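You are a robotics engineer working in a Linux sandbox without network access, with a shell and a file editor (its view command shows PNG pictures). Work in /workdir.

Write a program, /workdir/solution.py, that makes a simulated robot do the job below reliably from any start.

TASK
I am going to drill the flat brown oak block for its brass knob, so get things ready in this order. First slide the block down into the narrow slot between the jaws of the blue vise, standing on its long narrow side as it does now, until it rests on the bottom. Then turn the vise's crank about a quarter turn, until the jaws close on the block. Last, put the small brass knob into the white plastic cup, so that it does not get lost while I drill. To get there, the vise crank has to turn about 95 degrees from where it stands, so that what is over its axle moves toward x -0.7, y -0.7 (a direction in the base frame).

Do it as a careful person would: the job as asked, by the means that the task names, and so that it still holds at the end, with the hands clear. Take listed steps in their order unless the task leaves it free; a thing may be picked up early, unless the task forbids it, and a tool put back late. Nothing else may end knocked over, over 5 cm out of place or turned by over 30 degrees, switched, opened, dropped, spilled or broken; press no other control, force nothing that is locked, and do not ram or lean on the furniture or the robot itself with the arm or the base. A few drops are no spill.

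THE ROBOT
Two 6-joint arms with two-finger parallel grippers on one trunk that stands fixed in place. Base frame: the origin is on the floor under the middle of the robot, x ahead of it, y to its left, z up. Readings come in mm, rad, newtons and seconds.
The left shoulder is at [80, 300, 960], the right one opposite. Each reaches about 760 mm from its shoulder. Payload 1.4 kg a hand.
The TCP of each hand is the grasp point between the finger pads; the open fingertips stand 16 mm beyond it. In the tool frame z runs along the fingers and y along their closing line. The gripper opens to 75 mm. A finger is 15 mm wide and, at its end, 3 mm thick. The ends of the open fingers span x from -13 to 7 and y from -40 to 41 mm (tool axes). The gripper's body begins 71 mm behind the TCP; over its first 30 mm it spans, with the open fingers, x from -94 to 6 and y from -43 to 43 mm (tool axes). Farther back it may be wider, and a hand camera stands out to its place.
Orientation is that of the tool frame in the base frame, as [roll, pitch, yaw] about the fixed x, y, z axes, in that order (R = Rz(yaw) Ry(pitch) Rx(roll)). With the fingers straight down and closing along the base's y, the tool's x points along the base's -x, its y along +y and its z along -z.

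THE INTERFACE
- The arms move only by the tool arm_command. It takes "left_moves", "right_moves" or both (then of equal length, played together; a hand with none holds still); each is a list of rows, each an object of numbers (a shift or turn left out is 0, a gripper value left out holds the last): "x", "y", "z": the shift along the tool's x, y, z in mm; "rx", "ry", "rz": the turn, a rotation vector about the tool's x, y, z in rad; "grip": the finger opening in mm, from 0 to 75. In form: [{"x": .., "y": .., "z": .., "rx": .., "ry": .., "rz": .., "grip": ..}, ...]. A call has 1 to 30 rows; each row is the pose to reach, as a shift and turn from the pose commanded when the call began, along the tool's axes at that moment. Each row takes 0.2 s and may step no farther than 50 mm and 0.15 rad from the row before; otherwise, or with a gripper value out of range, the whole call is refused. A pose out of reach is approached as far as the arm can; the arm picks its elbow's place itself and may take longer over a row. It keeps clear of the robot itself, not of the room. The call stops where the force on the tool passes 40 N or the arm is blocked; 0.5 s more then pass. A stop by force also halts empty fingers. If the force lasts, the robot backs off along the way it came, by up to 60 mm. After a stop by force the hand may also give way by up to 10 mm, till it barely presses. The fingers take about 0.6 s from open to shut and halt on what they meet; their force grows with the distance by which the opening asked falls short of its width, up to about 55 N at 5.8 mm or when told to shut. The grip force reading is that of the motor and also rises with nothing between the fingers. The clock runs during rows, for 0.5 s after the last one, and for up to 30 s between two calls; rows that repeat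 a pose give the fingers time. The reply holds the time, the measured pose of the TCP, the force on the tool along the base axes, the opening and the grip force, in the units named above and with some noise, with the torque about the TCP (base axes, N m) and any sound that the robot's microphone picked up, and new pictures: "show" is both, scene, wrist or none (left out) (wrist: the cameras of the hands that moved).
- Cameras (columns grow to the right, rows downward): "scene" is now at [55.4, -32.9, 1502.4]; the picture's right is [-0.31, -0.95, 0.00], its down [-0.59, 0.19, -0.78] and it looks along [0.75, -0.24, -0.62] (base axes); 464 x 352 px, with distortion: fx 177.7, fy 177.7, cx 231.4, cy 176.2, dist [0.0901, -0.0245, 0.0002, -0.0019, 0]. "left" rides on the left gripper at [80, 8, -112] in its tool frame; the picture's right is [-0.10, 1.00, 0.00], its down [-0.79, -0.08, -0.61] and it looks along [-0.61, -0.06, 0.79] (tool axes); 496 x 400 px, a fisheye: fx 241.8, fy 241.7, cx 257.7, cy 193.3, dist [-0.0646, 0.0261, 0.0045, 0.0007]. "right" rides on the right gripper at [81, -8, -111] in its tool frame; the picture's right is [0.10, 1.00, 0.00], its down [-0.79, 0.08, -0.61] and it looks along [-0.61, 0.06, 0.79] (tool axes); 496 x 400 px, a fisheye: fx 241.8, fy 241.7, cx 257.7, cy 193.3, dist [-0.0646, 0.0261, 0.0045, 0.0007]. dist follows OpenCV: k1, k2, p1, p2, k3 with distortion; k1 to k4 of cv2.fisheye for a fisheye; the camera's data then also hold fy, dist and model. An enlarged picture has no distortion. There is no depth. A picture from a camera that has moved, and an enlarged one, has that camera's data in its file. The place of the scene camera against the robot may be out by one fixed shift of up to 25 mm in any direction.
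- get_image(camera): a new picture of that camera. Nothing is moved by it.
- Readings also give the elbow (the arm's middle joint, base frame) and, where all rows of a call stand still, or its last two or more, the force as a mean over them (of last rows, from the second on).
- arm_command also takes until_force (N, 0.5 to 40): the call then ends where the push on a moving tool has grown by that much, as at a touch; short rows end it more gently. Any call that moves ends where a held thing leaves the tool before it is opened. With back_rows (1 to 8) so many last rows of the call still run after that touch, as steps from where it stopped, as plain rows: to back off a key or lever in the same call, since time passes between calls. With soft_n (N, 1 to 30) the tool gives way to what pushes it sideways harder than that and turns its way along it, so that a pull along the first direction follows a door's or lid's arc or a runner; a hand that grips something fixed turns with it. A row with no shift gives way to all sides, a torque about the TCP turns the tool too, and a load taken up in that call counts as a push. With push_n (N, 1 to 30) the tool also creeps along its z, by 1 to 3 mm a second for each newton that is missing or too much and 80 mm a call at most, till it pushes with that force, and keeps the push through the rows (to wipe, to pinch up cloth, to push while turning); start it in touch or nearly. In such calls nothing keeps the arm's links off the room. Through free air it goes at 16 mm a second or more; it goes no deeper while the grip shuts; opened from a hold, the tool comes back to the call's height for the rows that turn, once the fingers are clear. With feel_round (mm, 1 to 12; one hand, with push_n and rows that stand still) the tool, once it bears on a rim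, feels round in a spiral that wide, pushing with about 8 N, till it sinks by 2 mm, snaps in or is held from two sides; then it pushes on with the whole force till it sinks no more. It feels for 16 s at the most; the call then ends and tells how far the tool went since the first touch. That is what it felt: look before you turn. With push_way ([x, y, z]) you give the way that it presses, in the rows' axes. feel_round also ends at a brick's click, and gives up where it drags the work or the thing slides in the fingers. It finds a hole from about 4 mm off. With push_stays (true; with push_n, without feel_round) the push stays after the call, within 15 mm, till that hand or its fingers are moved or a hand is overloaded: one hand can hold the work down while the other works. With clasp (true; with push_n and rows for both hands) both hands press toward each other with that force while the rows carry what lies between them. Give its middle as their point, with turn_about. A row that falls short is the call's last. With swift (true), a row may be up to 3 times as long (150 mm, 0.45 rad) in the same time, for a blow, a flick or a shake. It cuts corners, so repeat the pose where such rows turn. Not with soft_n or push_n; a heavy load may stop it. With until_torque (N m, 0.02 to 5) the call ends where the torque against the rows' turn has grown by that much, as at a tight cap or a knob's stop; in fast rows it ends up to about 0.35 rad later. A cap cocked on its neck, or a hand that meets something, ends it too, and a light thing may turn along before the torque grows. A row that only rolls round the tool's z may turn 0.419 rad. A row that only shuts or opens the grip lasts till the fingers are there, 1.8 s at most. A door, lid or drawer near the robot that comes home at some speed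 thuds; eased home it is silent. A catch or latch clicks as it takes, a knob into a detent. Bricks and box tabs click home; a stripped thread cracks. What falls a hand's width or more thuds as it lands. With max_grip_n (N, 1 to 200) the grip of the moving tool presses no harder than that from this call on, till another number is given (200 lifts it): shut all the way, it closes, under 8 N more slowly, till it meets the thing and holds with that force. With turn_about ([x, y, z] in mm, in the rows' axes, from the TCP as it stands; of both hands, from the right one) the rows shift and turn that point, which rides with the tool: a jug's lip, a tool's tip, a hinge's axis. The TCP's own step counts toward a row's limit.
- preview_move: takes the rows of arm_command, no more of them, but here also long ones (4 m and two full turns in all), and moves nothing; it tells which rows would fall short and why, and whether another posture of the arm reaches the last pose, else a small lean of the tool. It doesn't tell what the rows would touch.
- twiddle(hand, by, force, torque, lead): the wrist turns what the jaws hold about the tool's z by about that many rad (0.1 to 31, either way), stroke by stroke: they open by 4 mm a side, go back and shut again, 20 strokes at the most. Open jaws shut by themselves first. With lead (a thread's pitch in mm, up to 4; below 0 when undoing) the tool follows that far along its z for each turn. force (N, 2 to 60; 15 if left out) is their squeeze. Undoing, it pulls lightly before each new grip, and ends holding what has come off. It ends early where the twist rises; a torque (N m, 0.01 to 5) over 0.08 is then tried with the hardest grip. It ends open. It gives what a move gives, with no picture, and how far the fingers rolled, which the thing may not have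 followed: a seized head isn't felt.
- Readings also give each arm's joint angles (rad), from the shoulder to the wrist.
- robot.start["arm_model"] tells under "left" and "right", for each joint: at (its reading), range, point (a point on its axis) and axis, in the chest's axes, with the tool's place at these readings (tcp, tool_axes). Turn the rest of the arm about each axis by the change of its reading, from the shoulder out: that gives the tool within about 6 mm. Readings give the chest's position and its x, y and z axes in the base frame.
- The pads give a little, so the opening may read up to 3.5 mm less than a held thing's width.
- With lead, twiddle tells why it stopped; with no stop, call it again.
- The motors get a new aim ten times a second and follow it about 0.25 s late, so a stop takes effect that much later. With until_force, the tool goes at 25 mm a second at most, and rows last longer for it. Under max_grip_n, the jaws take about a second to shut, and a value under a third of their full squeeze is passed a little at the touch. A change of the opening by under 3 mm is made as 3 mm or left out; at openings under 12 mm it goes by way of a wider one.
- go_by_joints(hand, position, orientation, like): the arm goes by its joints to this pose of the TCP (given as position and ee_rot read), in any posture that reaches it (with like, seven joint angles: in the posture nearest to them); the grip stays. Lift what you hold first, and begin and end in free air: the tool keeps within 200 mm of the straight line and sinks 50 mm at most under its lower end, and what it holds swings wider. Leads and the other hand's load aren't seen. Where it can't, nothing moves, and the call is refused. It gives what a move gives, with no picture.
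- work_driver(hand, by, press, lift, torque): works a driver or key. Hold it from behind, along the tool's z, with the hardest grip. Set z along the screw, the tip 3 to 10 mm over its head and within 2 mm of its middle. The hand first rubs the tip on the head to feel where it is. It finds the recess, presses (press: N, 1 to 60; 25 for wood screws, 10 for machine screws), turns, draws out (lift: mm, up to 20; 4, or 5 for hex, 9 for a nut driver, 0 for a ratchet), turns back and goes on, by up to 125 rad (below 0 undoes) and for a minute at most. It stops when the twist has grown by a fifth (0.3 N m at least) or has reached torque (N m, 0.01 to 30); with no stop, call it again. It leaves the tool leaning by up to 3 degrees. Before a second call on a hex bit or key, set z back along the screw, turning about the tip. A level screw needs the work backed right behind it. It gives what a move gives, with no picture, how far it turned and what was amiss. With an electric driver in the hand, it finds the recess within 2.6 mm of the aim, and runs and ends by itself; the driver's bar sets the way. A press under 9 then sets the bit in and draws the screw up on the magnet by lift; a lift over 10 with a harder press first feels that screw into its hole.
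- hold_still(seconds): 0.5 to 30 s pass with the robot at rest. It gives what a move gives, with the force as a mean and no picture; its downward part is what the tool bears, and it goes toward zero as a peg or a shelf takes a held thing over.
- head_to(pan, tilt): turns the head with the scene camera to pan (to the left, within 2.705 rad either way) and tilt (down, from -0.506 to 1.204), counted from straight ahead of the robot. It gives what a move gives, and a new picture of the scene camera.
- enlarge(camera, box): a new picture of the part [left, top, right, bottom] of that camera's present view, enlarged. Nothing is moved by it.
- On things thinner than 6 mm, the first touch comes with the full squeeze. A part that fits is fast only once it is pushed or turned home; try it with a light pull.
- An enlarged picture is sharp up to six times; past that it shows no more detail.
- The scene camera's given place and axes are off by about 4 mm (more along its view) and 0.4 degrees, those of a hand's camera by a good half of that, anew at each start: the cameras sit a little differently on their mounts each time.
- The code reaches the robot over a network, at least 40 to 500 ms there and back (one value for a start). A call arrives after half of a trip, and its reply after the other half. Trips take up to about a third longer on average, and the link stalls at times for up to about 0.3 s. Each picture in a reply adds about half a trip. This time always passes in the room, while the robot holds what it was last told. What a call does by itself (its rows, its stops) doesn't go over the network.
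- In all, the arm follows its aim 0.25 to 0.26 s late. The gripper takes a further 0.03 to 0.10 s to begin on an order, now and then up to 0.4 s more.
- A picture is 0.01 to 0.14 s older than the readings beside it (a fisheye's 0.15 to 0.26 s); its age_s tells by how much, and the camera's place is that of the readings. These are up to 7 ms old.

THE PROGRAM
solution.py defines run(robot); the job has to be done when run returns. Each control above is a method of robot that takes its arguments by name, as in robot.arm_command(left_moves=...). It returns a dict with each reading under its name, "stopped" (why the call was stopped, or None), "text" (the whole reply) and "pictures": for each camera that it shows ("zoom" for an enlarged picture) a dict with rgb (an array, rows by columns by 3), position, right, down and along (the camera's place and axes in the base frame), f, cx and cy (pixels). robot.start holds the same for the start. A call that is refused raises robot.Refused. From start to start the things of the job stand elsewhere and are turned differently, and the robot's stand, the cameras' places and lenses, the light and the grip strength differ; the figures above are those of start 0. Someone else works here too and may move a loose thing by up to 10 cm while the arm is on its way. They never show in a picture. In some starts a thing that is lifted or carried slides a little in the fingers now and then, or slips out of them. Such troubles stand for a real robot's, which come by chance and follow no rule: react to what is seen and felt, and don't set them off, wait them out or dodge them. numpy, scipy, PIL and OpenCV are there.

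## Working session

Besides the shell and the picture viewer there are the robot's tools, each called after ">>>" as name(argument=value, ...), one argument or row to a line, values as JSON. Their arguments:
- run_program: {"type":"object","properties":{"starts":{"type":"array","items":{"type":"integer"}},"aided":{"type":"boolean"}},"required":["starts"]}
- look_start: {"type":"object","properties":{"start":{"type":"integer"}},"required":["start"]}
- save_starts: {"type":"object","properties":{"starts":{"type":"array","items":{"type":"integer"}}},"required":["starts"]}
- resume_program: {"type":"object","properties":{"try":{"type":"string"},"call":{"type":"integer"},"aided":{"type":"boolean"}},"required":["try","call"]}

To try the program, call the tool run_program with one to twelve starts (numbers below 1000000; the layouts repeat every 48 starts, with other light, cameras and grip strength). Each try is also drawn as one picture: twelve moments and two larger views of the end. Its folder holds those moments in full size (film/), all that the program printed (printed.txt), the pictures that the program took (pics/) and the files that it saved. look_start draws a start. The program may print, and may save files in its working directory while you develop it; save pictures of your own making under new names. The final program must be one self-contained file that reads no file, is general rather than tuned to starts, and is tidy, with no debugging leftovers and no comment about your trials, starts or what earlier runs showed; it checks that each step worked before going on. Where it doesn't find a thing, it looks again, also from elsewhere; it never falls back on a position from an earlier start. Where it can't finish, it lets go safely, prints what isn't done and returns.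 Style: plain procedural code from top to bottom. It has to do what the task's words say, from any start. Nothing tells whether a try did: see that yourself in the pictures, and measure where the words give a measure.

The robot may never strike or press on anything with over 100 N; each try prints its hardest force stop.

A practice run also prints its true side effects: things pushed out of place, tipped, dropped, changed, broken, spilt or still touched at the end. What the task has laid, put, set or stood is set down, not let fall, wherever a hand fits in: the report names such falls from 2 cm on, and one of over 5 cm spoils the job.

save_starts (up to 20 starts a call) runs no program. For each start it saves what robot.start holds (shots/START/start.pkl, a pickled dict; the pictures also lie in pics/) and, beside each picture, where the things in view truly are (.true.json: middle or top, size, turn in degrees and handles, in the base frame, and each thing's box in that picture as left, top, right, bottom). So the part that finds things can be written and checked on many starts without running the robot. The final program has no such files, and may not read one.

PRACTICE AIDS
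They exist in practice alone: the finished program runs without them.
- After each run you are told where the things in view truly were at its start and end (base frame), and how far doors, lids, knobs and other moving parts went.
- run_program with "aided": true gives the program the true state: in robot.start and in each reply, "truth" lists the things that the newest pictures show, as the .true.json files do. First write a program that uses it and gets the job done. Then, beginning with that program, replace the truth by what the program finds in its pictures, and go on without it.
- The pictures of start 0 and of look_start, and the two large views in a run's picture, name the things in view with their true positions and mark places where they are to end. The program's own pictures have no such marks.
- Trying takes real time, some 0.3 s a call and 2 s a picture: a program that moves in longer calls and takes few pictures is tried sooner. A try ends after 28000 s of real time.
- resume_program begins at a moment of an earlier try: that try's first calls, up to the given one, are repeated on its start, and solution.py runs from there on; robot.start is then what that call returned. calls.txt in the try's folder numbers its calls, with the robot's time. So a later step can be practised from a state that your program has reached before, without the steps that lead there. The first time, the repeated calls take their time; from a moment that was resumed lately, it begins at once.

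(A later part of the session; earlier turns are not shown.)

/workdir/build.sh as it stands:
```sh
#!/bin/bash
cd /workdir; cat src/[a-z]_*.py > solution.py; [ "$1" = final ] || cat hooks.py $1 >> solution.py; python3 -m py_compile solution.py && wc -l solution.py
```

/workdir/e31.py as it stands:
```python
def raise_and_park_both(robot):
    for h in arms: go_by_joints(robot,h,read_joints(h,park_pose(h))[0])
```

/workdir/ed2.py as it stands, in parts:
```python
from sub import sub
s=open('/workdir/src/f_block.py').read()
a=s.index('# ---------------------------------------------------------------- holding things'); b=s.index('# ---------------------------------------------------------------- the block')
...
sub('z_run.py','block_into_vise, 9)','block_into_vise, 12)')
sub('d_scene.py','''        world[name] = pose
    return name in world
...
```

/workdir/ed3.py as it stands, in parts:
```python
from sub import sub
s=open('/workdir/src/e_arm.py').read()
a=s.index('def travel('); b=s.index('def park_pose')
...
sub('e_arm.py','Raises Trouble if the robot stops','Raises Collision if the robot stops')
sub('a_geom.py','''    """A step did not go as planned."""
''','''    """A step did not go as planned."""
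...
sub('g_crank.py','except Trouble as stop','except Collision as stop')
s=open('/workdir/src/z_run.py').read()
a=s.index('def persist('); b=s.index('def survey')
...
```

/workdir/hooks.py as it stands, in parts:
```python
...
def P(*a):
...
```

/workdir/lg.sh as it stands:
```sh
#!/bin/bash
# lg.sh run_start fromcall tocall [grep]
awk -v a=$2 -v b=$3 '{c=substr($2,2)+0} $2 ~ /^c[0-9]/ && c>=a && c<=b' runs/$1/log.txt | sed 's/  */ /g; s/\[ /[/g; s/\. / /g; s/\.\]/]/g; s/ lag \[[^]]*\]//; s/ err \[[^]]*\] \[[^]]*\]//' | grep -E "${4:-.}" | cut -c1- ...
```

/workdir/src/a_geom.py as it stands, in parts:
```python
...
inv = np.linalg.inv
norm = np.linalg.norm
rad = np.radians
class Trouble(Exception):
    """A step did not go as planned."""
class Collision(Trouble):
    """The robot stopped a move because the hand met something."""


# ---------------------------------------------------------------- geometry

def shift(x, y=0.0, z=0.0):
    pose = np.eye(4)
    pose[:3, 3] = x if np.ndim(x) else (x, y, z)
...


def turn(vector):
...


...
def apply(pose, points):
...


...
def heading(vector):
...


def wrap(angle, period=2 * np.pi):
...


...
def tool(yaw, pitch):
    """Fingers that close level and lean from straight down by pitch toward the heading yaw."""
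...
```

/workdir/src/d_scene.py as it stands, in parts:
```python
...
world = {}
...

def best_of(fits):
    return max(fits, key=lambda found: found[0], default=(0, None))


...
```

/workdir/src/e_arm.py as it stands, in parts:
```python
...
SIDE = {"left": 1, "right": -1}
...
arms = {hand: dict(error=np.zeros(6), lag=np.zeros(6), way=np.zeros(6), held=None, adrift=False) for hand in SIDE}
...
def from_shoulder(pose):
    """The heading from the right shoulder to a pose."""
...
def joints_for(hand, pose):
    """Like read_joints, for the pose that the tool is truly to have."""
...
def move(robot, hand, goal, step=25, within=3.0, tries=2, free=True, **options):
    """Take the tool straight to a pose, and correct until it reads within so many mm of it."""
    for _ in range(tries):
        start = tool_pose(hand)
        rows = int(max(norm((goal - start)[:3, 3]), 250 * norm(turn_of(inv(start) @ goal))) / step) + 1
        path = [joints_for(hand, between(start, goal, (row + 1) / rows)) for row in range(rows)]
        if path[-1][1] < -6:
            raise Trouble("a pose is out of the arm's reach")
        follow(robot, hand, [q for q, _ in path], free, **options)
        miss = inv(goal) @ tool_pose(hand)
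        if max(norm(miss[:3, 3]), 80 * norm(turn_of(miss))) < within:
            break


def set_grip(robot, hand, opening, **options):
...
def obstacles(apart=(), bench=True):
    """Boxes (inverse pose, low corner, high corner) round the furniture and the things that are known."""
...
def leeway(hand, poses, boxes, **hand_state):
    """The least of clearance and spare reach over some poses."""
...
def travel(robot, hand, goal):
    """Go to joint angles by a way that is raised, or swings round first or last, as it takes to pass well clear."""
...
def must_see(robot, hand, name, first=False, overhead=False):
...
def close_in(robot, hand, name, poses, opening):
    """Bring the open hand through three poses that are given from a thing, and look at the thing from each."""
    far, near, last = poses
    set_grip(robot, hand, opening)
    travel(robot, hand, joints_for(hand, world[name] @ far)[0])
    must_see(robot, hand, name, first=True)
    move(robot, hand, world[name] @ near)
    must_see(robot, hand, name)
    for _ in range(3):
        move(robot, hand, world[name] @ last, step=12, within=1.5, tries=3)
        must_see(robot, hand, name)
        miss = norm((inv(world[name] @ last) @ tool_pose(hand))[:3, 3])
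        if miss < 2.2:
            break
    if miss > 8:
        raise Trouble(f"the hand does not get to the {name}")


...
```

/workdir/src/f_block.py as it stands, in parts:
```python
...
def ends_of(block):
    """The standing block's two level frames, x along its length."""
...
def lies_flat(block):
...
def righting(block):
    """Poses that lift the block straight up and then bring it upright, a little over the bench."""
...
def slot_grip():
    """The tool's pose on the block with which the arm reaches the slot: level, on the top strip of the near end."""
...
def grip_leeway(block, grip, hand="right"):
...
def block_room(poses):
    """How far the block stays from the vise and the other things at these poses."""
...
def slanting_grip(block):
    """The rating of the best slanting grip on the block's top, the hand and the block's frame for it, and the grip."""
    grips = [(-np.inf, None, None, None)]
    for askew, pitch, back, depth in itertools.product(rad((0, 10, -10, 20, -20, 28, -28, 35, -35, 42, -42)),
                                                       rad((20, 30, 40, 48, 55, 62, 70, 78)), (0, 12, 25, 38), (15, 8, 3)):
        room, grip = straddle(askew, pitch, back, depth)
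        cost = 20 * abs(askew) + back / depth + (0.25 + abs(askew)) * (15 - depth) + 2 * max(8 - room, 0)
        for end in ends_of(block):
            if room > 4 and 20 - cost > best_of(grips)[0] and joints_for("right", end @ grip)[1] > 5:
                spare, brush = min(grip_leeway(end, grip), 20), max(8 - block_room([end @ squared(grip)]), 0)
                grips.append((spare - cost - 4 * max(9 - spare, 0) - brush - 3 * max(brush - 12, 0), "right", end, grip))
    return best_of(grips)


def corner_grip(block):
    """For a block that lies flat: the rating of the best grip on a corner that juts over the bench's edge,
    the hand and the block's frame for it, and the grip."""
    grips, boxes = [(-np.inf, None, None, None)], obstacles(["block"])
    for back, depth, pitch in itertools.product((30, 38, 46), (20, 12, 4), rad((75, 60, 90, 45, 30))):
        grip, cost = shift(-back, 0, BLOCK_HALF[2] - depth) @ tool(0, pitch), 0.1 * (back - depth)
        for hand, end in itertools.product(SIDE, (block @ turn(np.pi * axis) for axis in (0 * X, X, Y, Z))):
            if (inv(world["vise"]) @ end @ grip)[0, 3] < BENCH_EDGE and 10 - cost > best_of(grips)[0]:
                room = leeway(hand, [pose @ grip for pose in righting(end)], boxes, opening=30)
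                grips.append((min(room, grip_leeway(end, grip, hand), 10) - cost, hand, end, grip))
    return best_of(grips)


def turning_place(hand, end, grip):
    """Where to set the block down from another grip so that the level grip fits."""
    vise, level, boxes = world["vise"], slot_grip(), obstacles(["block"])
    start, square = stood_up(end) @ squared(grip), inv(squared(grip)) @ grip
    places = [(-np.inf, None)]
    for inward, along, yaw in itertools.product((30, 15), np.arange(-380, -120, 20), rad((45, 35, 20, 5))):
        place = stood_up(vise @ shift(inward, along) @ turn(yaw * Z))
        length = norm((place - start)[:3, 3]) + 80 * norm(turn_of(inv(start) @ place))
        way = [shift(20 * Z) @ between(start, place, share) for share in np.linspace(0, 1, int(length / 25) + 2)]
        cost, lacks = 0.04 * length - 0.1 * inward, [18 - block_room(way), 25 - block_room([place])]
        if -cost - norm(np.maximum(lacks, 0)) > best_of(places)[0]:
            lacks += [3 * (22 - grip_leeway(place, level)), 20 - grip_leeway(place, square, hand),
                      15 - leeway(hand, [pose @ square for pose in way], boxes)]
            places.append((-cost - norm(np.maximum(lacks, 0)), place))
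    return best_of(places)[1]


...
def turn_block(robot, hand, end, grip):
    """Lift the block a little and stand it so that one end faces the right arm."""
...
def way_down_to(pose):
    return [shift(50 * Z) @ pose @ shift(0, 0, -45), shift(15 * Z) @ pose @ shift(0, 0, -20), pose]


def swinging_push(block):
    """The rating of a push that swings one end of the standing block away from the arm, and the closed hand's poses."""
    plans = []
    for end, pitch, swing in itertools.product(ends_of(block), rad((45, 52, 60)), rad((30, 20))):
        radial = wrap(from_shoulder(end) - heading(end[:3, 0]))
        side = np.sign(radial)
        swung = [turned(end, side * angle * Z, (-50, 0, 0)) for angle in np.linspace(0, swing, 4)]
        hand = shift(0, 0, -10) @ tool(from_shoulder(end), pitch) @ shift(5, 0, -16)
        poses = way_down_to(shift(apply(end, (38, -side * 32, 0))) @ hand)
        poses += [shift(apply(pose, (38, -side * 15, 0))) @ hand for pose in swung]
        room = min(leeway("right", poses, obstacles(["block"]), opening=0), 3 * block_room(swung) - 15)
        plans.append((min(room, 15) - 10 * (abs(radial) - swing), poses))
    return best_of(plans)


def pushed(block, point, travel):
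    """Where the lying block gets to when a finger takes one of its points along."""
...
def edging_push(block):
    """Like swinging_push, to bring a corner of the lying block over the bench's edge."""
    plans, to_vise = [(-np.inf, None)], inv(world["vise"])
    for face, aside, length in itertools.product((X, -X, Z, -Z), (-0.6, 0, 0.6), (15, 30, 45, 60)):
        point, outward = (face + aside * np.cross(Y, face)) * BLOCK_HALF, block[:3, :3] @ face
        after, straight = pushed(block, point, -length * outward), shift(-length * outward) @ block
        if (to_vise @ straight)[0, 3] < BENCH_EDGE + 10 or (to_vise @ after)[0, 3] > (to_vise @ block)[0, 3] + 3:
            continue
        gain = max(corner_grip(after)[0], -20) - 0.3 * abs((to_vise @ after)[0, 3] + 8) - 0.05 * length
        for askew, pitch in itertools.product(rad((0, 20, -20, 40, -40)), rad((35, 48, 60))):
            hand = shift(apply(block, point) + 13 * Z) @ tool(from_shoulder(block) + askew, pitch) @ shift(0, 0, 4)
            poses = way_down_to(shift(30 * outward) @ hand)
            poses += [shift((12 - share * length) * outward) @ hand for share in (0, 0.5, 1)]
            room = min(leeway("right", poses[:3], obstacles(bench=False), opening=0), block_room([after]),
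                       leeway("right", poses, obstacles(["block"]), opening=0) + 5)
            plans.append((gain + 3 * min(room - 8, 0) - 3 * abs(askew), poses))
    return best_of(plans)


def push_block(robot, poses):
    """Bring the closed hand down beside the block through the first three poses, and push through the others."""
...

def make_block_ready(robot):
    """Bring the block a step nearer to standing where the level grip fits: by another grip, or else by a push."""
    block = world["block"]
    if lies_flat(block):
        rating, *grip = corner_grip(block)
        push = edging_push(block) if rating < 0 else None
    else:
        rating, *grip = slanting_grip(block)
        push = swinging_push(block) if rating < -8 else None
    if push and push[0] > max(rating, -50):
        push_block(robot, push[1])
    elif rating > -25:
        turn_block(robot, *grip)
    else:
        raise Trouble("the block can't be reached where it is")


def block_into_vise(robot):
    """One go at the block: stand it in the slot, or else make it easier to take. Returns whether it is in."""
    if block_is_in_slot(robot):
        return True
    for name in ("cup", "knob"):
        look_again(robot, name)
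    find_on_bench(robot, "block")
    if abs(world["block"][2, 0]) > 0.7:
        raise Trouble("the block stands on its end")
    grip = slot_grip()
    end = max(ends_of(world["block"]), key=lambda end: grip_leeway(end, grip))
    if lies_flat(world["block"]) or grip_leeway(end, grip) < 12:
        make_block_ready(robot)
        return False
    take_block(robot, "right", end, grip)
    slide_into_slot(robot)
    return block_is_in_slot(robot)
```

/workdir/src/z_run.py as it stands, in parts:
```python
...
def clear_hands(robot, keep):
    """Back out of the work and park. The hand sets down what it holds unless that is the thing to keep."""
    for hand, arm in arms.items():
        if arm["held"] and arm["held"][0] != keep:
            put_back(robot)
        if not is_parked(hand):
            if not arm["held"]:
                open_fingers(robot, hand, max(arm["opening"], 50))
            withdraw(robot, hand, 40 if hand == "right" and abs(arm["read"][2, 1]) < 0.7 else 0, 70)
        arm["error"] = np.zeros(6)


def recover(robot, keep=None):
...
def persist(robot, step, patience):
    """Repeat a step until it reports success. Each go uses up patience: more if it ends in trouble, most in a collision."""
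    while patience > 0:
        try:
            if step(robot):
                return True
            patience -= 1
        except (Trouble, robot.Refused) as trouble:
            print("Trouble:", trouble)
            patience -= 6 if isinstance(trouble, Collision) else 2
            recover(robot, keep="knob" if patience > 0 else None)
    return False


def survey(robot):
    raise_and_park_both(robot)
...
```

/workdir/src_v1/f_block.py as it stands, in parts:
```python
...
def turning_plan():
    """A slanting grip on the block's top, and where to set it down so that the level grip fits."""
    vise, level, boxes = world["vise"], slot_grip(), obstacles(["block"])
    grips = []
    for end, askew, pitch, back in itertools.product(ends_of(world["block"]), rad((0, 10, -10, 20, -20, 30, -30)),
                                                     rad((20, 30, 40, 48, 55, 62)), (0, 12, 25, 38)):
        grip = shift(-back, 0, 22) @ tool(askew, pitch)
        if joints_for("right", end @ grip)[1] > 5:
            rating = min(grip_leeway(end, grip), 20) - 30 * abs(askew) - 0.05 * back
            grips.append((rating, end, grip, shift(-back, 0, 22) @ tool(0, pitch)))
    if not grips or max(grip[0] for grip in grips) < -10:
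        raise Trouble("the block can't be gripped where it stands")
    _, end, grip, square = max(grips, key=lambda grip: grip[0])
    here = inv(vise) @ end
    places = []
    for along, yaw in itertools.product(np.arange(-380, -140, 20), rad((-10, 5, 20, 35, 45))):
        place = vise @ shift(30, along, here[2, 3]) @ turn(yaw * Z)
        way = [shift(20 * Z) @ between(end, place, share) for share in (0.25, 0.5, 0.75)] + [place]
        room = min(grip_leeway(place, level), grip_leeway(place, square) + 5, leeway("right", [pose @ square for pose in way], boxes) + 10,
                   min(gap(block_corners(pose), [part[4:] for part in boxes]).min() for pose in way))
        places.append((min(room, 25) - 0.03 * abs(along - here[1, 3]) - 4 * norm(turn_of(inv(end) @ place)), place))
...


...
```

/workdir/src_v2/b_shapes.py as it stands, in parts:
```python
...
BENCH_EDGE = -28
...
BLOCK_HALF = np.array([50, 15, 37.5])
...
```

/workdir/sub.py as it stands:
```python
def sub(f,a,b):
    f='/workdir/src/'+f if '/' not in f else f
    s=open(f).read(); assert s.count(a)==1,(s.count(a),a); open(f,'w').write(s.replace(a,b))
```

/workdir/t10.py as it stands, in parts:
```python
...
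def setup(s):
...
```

```bash
cd /workdir; cat > ed4.py <<'EOF'
from sub import sub
sub('a_geom.py','''    """The robot stopped a move because the hand met something."""
''','''    """The robot stopped a move because the hand met something."""


class OutOfReach(Trouble):
    """A plan has to be made anew, now that the hand's error is known."""
''')
sub('e_arm.py','''            raise Trouble("a pose is out of the arm's reach")''','''            raise OutOfReach("a pose is out of the arm's reach")''')
sub('e_arm.py','''    far, near, last = poses
    set_grip(robot, hand, opening)
    travel(robot, hand, joints_for(hand, world[name] @ far)[0])
    must_see(robot, hand, name, first=True)
''','''    far, near, last = poses
    set_grip(robot, hand, opening)
    travel(robot, hand, joints_for(hand, world[name] @ far)[0])
    planned = joints_for(hand, world[name] @ last)[1]
    must_see(robot, hand, name, first=True)
    if joints_for(hand, world[name] @ last)[1] < min(4, planned - 8):
        raise OutOfReach(f"the {name} is farther off than it seemed")
''')
sub('z_run.py','''        arm["error"] = np.zeros(6)
''','')
sub('z_run.py','''            recover(robot, keep="knob" if patience > 0 else None)
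''','''            recover(robot, keep="knob" if patience > 0 else None)
            if not isinstance(trouble, OutOfReach):
                for arm in arms.values():
                    arm["error"] = np.zeros(6)
''')
sub('f_block.py','''            plans.append((gain + 3 * min(room - 8, 0) - 3 * abs(askew), poses))''','''            plans.append((gain + 3 * min(room - 8, 0) + 0.2 * min(spare, 35) - 7 - 3 * abs(askew), poses))''')
sub('f_block.py','''                       leeway("right", poses, obstacles(["block"]), opening=0) + 5)
''','''                       leeway("right", poses, obstacles(["block"]), opening=0) + 5)
            spare = joints_for("right", poses[2])[1]
''')
EOF
python3 ed4.py; sed -n '/^def edging_push/,/^def push_block/p' src/f_block.py;  ./build.sh e31.py; sed -n 60,66p runs/055_start102/calls.txt
```

```text
def edging_push(block):
    """Like swinging_push, to bring a corner of the lying block over the bench's edge."""
    plans, to_vise = [(-np.inf, None)], inv(world["vise"])
    for face, aside, length in itertools.product((X, -X, Z, -Z), (-0.6, 0, 0.6), (15, 30, 45, 60)):
        point, outward = (face + aside * np.cross(Y, face)) * BLOCK_HALF, block[:3, :3] @ face
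        after, straight = pushed(block, point, -length * outward), shift(-length * outward) @ block
        if (to_vise @ straight)[0, 3] < BENCH_EDGE + 10 or (to_vise @ after)[0, 3] > (to_vise @ block)[0, 3] + 3:
            continue
        gain = max(corner_grip(after)[0], -20) - 0.3 * abs((to_vise @ after)[0, 3] + 8) - 0.05 * length
        for askew, pitch in itertools.product(rad((0, 20, -20, 40, -40)), rad((35, 48, 60))):
            hand = shift(apply(block, point) + 13 * Z) @ tool(from_shoulder(block) + askew, pitch) @ shift(0, 0, 4)
            poses = way_down_to(shift(30 * outward) @ hand)
            poses += [shift((12 - share * length) * outward) @ hand for share in (0, 0.5, 1)]
            room = min(leeway("right", poses[:3], obstacles(bench=False), opening=0), block_room([after]),
                       leeway("right", poses, obstacles(["block"]), opening=0) + 5)
            spare = joints_for("right", poses[2])[1]
            plans.append((gain + 3 * min(room - 8, 0) + 0.2 * min(spare, 35) - 7 - 3 * abs(askew), poses))
    return best_of(plans)


def push_block(robot, poses):
1630 solution.py
60 67.6 s arm_command
61 69.8 s arm_command
62 71.1 s arm_command
63 72.2 s arm_command
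64 74.4 s arm_command
65 79.6 s arm_command
66 79.8 s enlarge
```

```bash
cd /workdir; python3 - <<'EOF'
from sub import sub
sub('f_block.py','''[shift(50 * Z) @ pose @ shift(0, 0, -45), shift(15 * Z)''','''[shift(35 * Z) @ pose @ shift(0, 0, -80), shift(15 * Z)''')
EOF
cat e31.py > e33.py; cat >> e33.py <<'EOF'
def slide_into_slot(robot): P('READY'); print('READY'); raise SystemExit
_run1=_run
def _run(robot):
    try: _run1(robot)
    except SystemExit: pass
EOF
./build.sh e33.py
```

```text
1635 solution.py
```

>>> resume_program(
  try="055_start102",
  call=65,
  aided=true,
)

```text
start 102: the program ran to its end; ended at 201 s after 93 calls; force stops 0; side effects: oak block is still touched; picture: runs/056_start102/film.png
truly, at the start (base frame, mm): oak block middle [554.0, -197.0, 917.0], turned 72.0 degrees; vise jaws top [731.0, 4.0, 958.0], turned -135.0 degrees; vise crank middle [625.0, 111.0, 960.0], turned to 0.0 degrees (shut 0.0, open 360.0); cabinet knob middle [448.0, -291.0, 893.0], turned 135.0 degrees; oil measuring cup middle [629.0, -366.0, 930.0], turned -134.0 degrees; drive sprocket middle [386.0, -505.0, 886.0], turned 45.0 degrees; drive sprocket middle [287.0, -604.0, 886.0], turned 45.0 degrees; rag cabinet top drawer middle [631.0, -349.0, 713.0], slid to -0.0 (shut 0.0, open 392.0); vise jaw middle [700.0, 36.0, 968.0], slid to 0.0 (shut 0.0, open 42.0); valve cover middle [436.0, -696.0, 902.0], turned 45.0 degrees
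truly, at the end (base frame, mm): oak block middle [568.0, -202.0, 918.0], turned -25.0 degrees; vise jaws top [731.0, 4.0, 958.0], turned -135.0 degrees; vise crank middle [625.0, 111.0, 960.0], turned to 0.0 degrees (shut 0.0, open 360.0); cabinet knob middle [448.0, -291.0, 893.0], turned 135.0 degrees; oil measuring cup middle [629.0, -366.0, 930.0], turned -134.0 degrees; vise jaw middle [700.0, 36.0, 968.0], slid to 0.0 (shut 0.0, open 42.0); rag cabinet top drawer middle [631.0, -349.0, 713.0], slid to -0.0 (shut 0.0, open 392.0); drive sprocket middle [386.0, -505.0, 886.0], turned 45.0 degrees; flower pot middle [877.0, -283.0, 925.0], turned 45.0 degrees; sponge middle [887.0, -80.0, 896.0]
truly, parts that move: vise crank turns from 0 (shut) to 360 (open) degrees: 0 at the start, 0 to 0 on the way, 0 at the end; rag cabinet top drawer slides from 0 (shut) to 392 (open) mm: -0 at the start, -0 to -0 on the way, -0 at the end; vise jaw slides from 0 (shut) to 42 (open) mm: 0 at the start, 0 to 0 on the way, 0 at the end; spray bottle trigger turns from 0 (shut) to 20 (open) degrees: -0 at the start, -0 to -0 on the way, -0 at the end; rag cabinet second drawer slides from 0 (shut) to 392 (open) mm: 0 at the start, 0 to 0 on the way, 0 at the end
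READY
t 201 calls 93
```

```bash
cd /workdir; ./lg.sh 056_start102 12 95 "find block|PUSH|plan|SIGHT|TROUBLE|READY|grip|released|travel|sight" | cut -c1-135
```

```text
 84.7 c15 find block True [26.8 -250.8 -62.5] yaw -72.2 tilt 90.0 | true [27.6 -250 -63 ] yaw -72 tilt 90
 84.7 c15 PUSH [87.4 -229.4 -52.2] [44.6 -243.1 -52.2]
 94.2 c16 grip 0 -> 0.0
100.4 c17 travel right 27 room 158 36 36
100.4 c18 sight block sup 0.97 0.89 d [-26.5 12.5 15.5] S34 [29.4 -249.9 -62.7] yaw -72.2 tilt 90.0 | true [27.6 -250 -63 ] yaw -72 til
103.3 c21 sight block sup 0.99 0.78 d [0.5 3.2 -2 ] S3 [29.4 -250.2 -63.2] yaw -72.1 tilt 90.0 | true [27.6 -250 -63 ] yaw -72 tilt 90 
105.8 c24 sight block sup 0.88 0.76 d [-1.4 0.9 1.2] S3 [30.5 -249.3 -63.6] yaw -72.1 tilt 90.0 | true [27.6 -250 -63 ] yaw -72 tilt 90
108.7 c28 sight block sup 0.85 0.69 d [2.4 0.3 1.1] S5 [29.8 -250.4 -63.3] yaw -72.3 tilt 90.0 | true [27.6 -250 -63 ] yaw -72 tilt 90 
111.7 c32 sight block sup 0.87 0.78 d [0 -0.9 -2 ] S3 [29.4 -249.7 -62.6] yaw -72.1 tilt 90.0 | true [27.6 -250 -63 ] yaw -72 tilt 90 
124.8 c36 travel right 25 room 61 51 160
124.8 c44 find block True [-5.6 -259.8 -62.9] yaw -72.6 tilt 90.0 | true [-5.7 -259.2 -63 ] yaw -72 tilt 90
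124.8 c44 right plan askew 0 pitch 90 back 46 to [30 -260 -40.5]
129.7 c45 grip 58.0 -> 58.2
140.6 c47 travel right 47 room 173 46 70
140.6 c48 sight block sup 0.92 0.86 d [-10.1 -0.1 3.2] S15 [-5.2 -260.9 -62.8] yaw -72.9 tilt 90.0 | true [-5.7 -259.2 -63 ] yaw -72 ti
142.2 c50 sight block sup 0.94 0.48 d [-2.1 0.7 -0.6] S4 [-3.4 -259.2 -62.4] yaw -73.3 tilt 90.0 | true [-5.7 -259.2 -63 ] yaw -72 tilt
145.0 c53 sight block sup 0.87 0.15 d [1.4 0.2 -2.7] S3 [-4 -259.7 -62 ] yaw -72.8 tilt 90.0 | true [-5.7 -259.2 -63 ] yaw -72 tilt 90 
147.9 c57 sight block sup 0.91 0.25 d [1.7 -0.4 -1.1] S2 [-4.6 -260.3 -61.8] yaw -71.7 tilt 90.0 | true [-5.7 -259.2 -63 ] yaw -72 tilt
150.8 c61 sight block sup 0.95 0.29 d [0.2 -1 0.1] S2 [-4.8 -260.2 -62.1] yaw -71.6 tilt 90.0 | true [-5.7 -259.2 -63 ] yaw -72 tilt 90
152.7 c62 grip 0 -> 29.7
164.7 c68 sight block sup 0.85 0.85 0.99 0.93 d [1.8 1.4 1.8] S1 [30.2 -257.3 -15.6] yaw -69.6 tilt 0.9 | true [28.3 -257.8 -14 ] yaw -
169.9 c72 grip 55 -> 54.5
169.9 c72 released
181.1 c75 travel right 37 room 52 52 159
181.1 c83 find block True [28 -262.9 -38.9] yaw -70.6 tilt 0.0 | true [30.4 -261.3 -41 ] yaw -71 tilt 0
185.8 c84 grip 58.0 -> 57.5
195.1 c86 travel right 39 room 173 63 72
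195.1 c87 sight block sup 0.96 0.88 d [-0.3 -0 5.9] S6 [28.8 -263 -39.2] yaw -70.6 tilt 0.0 | true [30.4 -261.3 -41 ] yaw -71 tilt 0 
196.7 c89 sight block sup 0.92 0.84 d [-0.5 -0.1 0.9] S3 [29.8 -263.2 -39.2] yaw -70.5 tilt 0.0 | true [30.4 -261.3 -41 ] yaw -71 tilt 
199.5 c92 sight block sup 0.94 0.81 d [1.1 -1.1 -1.7] S2 [30.1 -262.8 -39.2] yaw -70.3 tilt 0.0 | true [30.4 -261.3 -41 ] yaw -71 tilt 
201.1 c93 grip 0 -> 29.7
201.1 c93 READY
```

```bash
cd /workdir; python3 - <<'EOF'
import glob,re,numpy as np
n=0
for f in sorted(glob.glob('/workdir/runs/04[1-9]*/log.txt')+glob.glob('/workdir/runs/05[15]*/log.txt')):
    last={}; phase='block'; out=[]; n+=1
    for l in open(f):
        if 'wound' in l: phase='after crank'
        if 'travel right' in l and phase=='after crank': phase='knob'
        m=re.search(r'c(\d+) (?:find|sight|NOSIGHT) (cup|knob|block) .*?true \[([^]]*)\]',l)
        if m:
            p=np.array([float(x) for x in m[3].split()])
            if m[2] in last and m[2]!='block' and np.linalg.norm((p-last[m[2]])[:2])>15 and abs(p[2]-last[m[2]][2])<3: out.append('%s %s %s->%s'%(phase,m[2],last[m[2]][:2].round(),p[:2].round()))
            last[m[2]]=p
        if 'SLIP' in l: out.append('slip'); last.pop('knob',None)
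        if 'released' in l and phase=='knob': last.pop('knob',None)
    if [o for o in out if o!='slip']: print(f.split('/')[-2],out)
print(n)
EOF
```

```text
041_start48 ['knob knob [  99. -292.]->[  85. -306.]']
041_start50 ['knob knob [  16. -375.]->[  14. -448.]']
041_start63 ['knob knob [  29. -322.]->[  84. -339.]', 'knob knob [  84. -339.]->[ 124. -352.]', 'slip', 'slip', 'knob cup [ 210. -232.]->[ 228. -212.]']
041_start78 ['knob knob [  76. -220.]->[  22. -208.]']
042_start54 ['knob knob [   8. -409.]->[  57. -373.]']
042_start56 ['after crank cup [ 138. -311.]->[ 174. -368.]', 'slip']
043_start60 ['after crank cup [ 190. -361.]->[ 269. -416.]']
043_start64 ['knob knob [  18. -385.]->[  28. -443.]']
047_start60 ['after crank cup [ 190. -361.]->[ 250. -287.]']
047_start69 ['knob knob [  14. -412.]->[  25. -482.]']
047_start70 ['slip', 'after crank cup [  94. -207.]->[ 108. -223.]']
048_start75 ['knob knob [  48. -378.]->[  43. -466.]']
048_start76 ['knob knob [  94. -404.]->[ 151. -410.]', 'slip']
049_start76 ['knob knob [  94. -404.]->[ 189. -407.]', 'slip']
051_start101 ['knob knob [ 130. -338.]->[  38. -325.]']
051_start97 ['slip', 'knob knob [  82. -340.]->[  32. -360.]']
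67
```

```bash
cd /workdir; cat t12.py; cat > ed5.py <<'EOF'
from sub import sub
F='f_block.py'
s=open('/workdir/src/f_block.py').read()
a=s.index('def edging_push'); b=s.index('def push_block')
s=s[:a]+'''def edging_push(block):
    """Like swinging_push, to bring a corner of the lying block over the bench's edge."""
    plans, to_vise = [], inv(world["vise"])
    for face, aside, length in itertools.product((X, -X, Z, -Z), (-0.6, 0, 0.6), (15, 30, 45, 60)):
        point, outward = (face + aside * np.cross(Y, face)) * BLOCK_HALF, block[:3, :3] @ face
        after, unturned = pushed(block, point, -length * outward), shift(-length * outward) @ block
        now, then, farthest = ((to_vise @ pose)[0, 3] - BENCH_EDGE for pose in (block, after, unturned))
        if farthest < 10 or then > now + 3 or block_room([after]) < 5:
            continue
        gain = max(corner_grip(after)[0], -25) - 0.3 * abs(then - 20) - 0.05 * length
        for askew, pitch in itertools.product(rad((0, 20, -20, 40, -40)), rad((35, 48, 60))):
            hand = shift(apply(block, point) + 13 * Z) @ tool(from_shoulder(block) + askew, pitch) @ shift(0, 0, 4)
            poses = way_down_to(shift(30 * outward) @ hand)
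            poses += [shift((12 - share * length) * outward) @ hand for share in (0, 0.5, 1)]
            room = min(leeway("right", poses[:3], obstacles(bench=False), opening=0),
                       leeway("right", poses, obstacles(["block"]), opening=0) + 5)
            if room > 3:
                spare = joints_for("right", poses[2])[1]
                plans.append((gain + min(room, 8) + 0.2 * min(spare, 35) - 3 * abs(askew), poses))
    return best_of(plans)


'''+s[b:]
a=s.index('def make_block_ready'); b=s.index('def block_into_vise')
s=s[:a]+'''def make_block_ready(robot):
    """Bring the block a step nearer to standing where the level grip fits: by another grip, or else by a push."""
    block = world["block"]
    plan_grip, plan_push = (corner_grip, edging_push) if lies_flat(block) else (slanting_grip, swinging_push)
    grip_rating, grip = plan_grip(block)
    push_rating, push = plan_push(block) if grip_rating < -8 else best_of([])
    if push_rating > grip_rating:
        push_block(robot, push)
    elif grip:
        turn_block(robot, *grip)
    else:
        raise Trouble("the block can't be reached where it is")


'''+s[b:]
a=s.index('def corner_grip'); b=s.index('def turning_place')
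s=s[:a]+'''def corner_grip(block):
    """Like slanting_grip, with either hand, on a corner of the lying block that juts over the bench's edge."""
    grips, boxes = [], obstacles(["block"])
    for back, depth, pitch in itertools.product((30, 38, 46), (20, 12, 4), rad((75, 60, 90, 45, 30))):
        grip, cost = shift(-back, 0, BLOCK_HALF[2] - depth) @ tool(0, pitch), 0.1 * (back - depth)
        for hand, end in itertools.product(SIDE, (block @ turn(np.pi * axis) for axis in (0 * X, X, Y, Z))):
            if (inv(world["vise"]) @ end @ grip)[0, 3] < BENCH_EDGE and -cost > best_of(grips)[0]:
                room = min(leeway(hand, [pose @ grip for pose in righting(end)], boxes, opening=30),
                           grip_leeway(end, grip, hand))
                if room > 1:
                    grips.append((1.5 * min(room - 10, 0) - cost, (hand, end, grip)))
    return best_of(grips)


'''+s[b:]
open('/workdir/src/f_block.py','w').write(s)
sub(F,'''    """The rating of the best slanting grip on the block's top, the hand and the block's frame for it, and the grip."""
    grips = [(-np.inf, None, None, None)]''','''    """The best slanting grip on the standing block's top: its rating, and the hand, the block's frame and the grip."""
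    grips = []''')
sub(F,'''                grips.append((spare - cost - 4 * max(9 - spare, 0) - brush - 3 * max(brush - 12, 0), "right", end, grip))''','''                rating = spare - cost - 4 * max(9 - spare, 0) - brush - 3 * max(brush - 12, 0)
                if spare > 0:
                    grips.append((rating, ("right", end, grip)))''')
sub(F,'''        plans.append((min(room, 15) - 10 * (abs(radial) - swing), poses))''','''        if room > -3:
            plans.append((min(room, 15) - 10 * (abs(radial) - swing), poses))''')
sub(F,'places = [(-np.inf, None)]','places = []')
sub('d_scene.py','''    return max(fits, key=lambda found: found[0], default=(0, None))''','''    """Of pairs of a rating and a thing, the one that is rated highest."""
    return max(rated, key=lambda pair: pair[0], default=(-np.inf, None))''')
sub('d_scene.py','def best_of(fits):','def best_of(rated):')
EOF
python3 ed5.py; ./build.sh; cat > t26.py <<'EOF'
from t10 import *
from multiprocessing import Pool
def plan():
    b=world['block']; g=slot_grip()
    if max(grip_leeway(e,g) for e in ends_of(b))>12: return 'level',0
    r,gr=slanting_grip(b); pr,p=swinging_push(b) if r<-8 else best_of([])
    if pr>r: return 'push',pr
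    return ('grip',r) if gr else ('NONE',0)
def f(k):
    r=np.random.default_rng(k); s=k%36; V=setup(s); b0=world['block']
    if k>=36:
      while True:
        b=V@shift(r.uniform(0,50),r.uniform(-260,-120),-40.5)@turn(r.uniform(0,np.pi)*Z)
        if block_room([b])>15: break
      world['block']=b
    q=inv(V)@world['block']; return (*plan(),k,q[:2,3].round(),round(np.degrees(wrap(heading(q[:3,0])-np.pi/2,np.pi))))
if __name__=='__main__':
    R=Pool(4).map(f,range(int(sys.argv[1])))
    for kind in ('level','grip','push','NONE'):
        x=sorted([r for r in R if r[0]==kind],key=lambda r:r[1]); print(kind,len(x),'layouts',sum(r[2]<36 for r in x),[(round(r[1]),*r[2:]) for r in x[:8]] if kind!='level' else '')
EOF
time python3 t26.py 200
```

```text
from t10 import *
from multiprocessing import Pool
def sim(k):
    rg=np.random.default_rng(k); wide=k>=1000
    while 1:
        s=int(rg.integers(36)); V=setup(s); b=inv(V)@world['block']
        if wide:
            a=rg.uniform(0,6.3); r=rg.uniform(30,100); x,y=b[0,3]+r*np.cos(a),b[1,3]+r*np.sin(a); yaw=heading(b[:3,0])+rg.uniform(-.5,.5)
            if x<0: continue
        else: x,y,yaw=rg.uniform(5,26),rg.uniform(-354,-127),rg.uniform(0,np.pi)
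        world['block']=V@shift(x,y,b[2,3])@turn(yaw*Z)
        if block_room([world['block']])>20: break
    H=[]; head='%4d L%2d (%3.0f,%4.0f) %4.0f:'%(k,s,x,y,np.degrees(wrap(yaw,np.pi)))
    for n in range(5):
        g=slot_grip(); lv=max(grip_leeway(e,g) for e in ends_of(world['block']))
        if lv>12: return 'ok',head,H
        r=slanting_grip(world['block']); p=pushing_plan()
        if r[0]>-8 or r[0]>p[0]:
            H.append('turn%.0f'%r[0])
            if r[0]<-20: return 'BADGRIP',head,H+[desc(r)]
            world['block']=turning_place(r[1],r[2])
        else:
            H.append('push%.0f'%p[0])
            if p[0]<-15: return 'NOPUSH',head,H
            a,b=p[3][0][:3,3],p[3][-1][:3,3]; sw=np.sign(b[1]-a[1])*norm(b-a)/88
            world['block']=turned(p[1],1.3*sw*Z,(-58,0,0))
    return 'LOOP',head,H
if __name__=='__main__':
  for base in (0,1000):
    R=Pool().map(sim,range(base,base+int(sys.argv[1])))
    from collections import Counter
    print(Counter((r[0],' '.join(h[:4] for h in r[2][:3])) for r in R))
    for r in R:
        if r[0]!='ok': print(*r)
1632 solution.py
level 58 layouts 8 
grip 134 layouts 27 [(-6, 132, array([   7., -147.]), 44), (-6, 84, array([  37., -134.]), 45), (-4, 170, array([  39., -126.]), 65), (-3, 110, array([  47., -188.]), 38), (-3, 109, array([  27., -142.]), 45), (0, 112, array([   6., -142.]), 54), (0, 75, array([  46., -127.]), 66), (0, 45, array([  29., -186.]), 47)]
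push 7 layouts 1 [(-3, 94, array([   9., -213.]), 21), (1, 91, array([  14., -133.]), 57), (2, 150, array([   0., -130.]), 51), (2, 11, array([  20., -142.]), 44), (3, 131, array([  32., -176.]), 6), (7, 165, array([  23., -179.]), 49), (9, 69, array([  34., -150.]), 37)]
NONE 1 layouts 0 [(0, 130, array([  20., -155.]), -8)]
real	0m32.142s
user	1m1.223s
sys	0m0.216s
```

```bash
cd /workdir; sed -i 's/                if spare > 0:/                if spare > -8:/' src/f_block.py; ./build.sh; time python3 t26.py 500
```

```text
1632 solution.py
level 143 layouts 8 
grip 344 layouts 27 [(-44, 310, array([  22., -164.]), -13), (-44, 130, array([  20., -155.]), -8), (-10, 490, array([  19., -142.]), -16), (-8, 489, array([  32., -145.]), 27), (-6, 132, array([   7., -147.]), 44), (-6, 84, array([  37., -134.]), 45), (-6, 330, array([  49., -131.]), 58), (-4, 170, array([  39., -126.]), 65)]
push 13 layouts 1 [(-4, 419, array([  49., -151.]), -6), (-3, 94, array([   9., -213.]), 21), (-2, 465, array([  45., -237.]), 38), (1, 91, array([  14., -133.]), 57), (2, 150, array([   0., -130.]), 51), (2, 11, array([  20., -142.]), 44), (3, 131, array([  32., -176.]), 6), (6, 204, array([  27., -146.]), 21)]
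NONE 0 layouts 0 []
real	1m19.176s
user	2m32.838s
sys	0m0.138s
```

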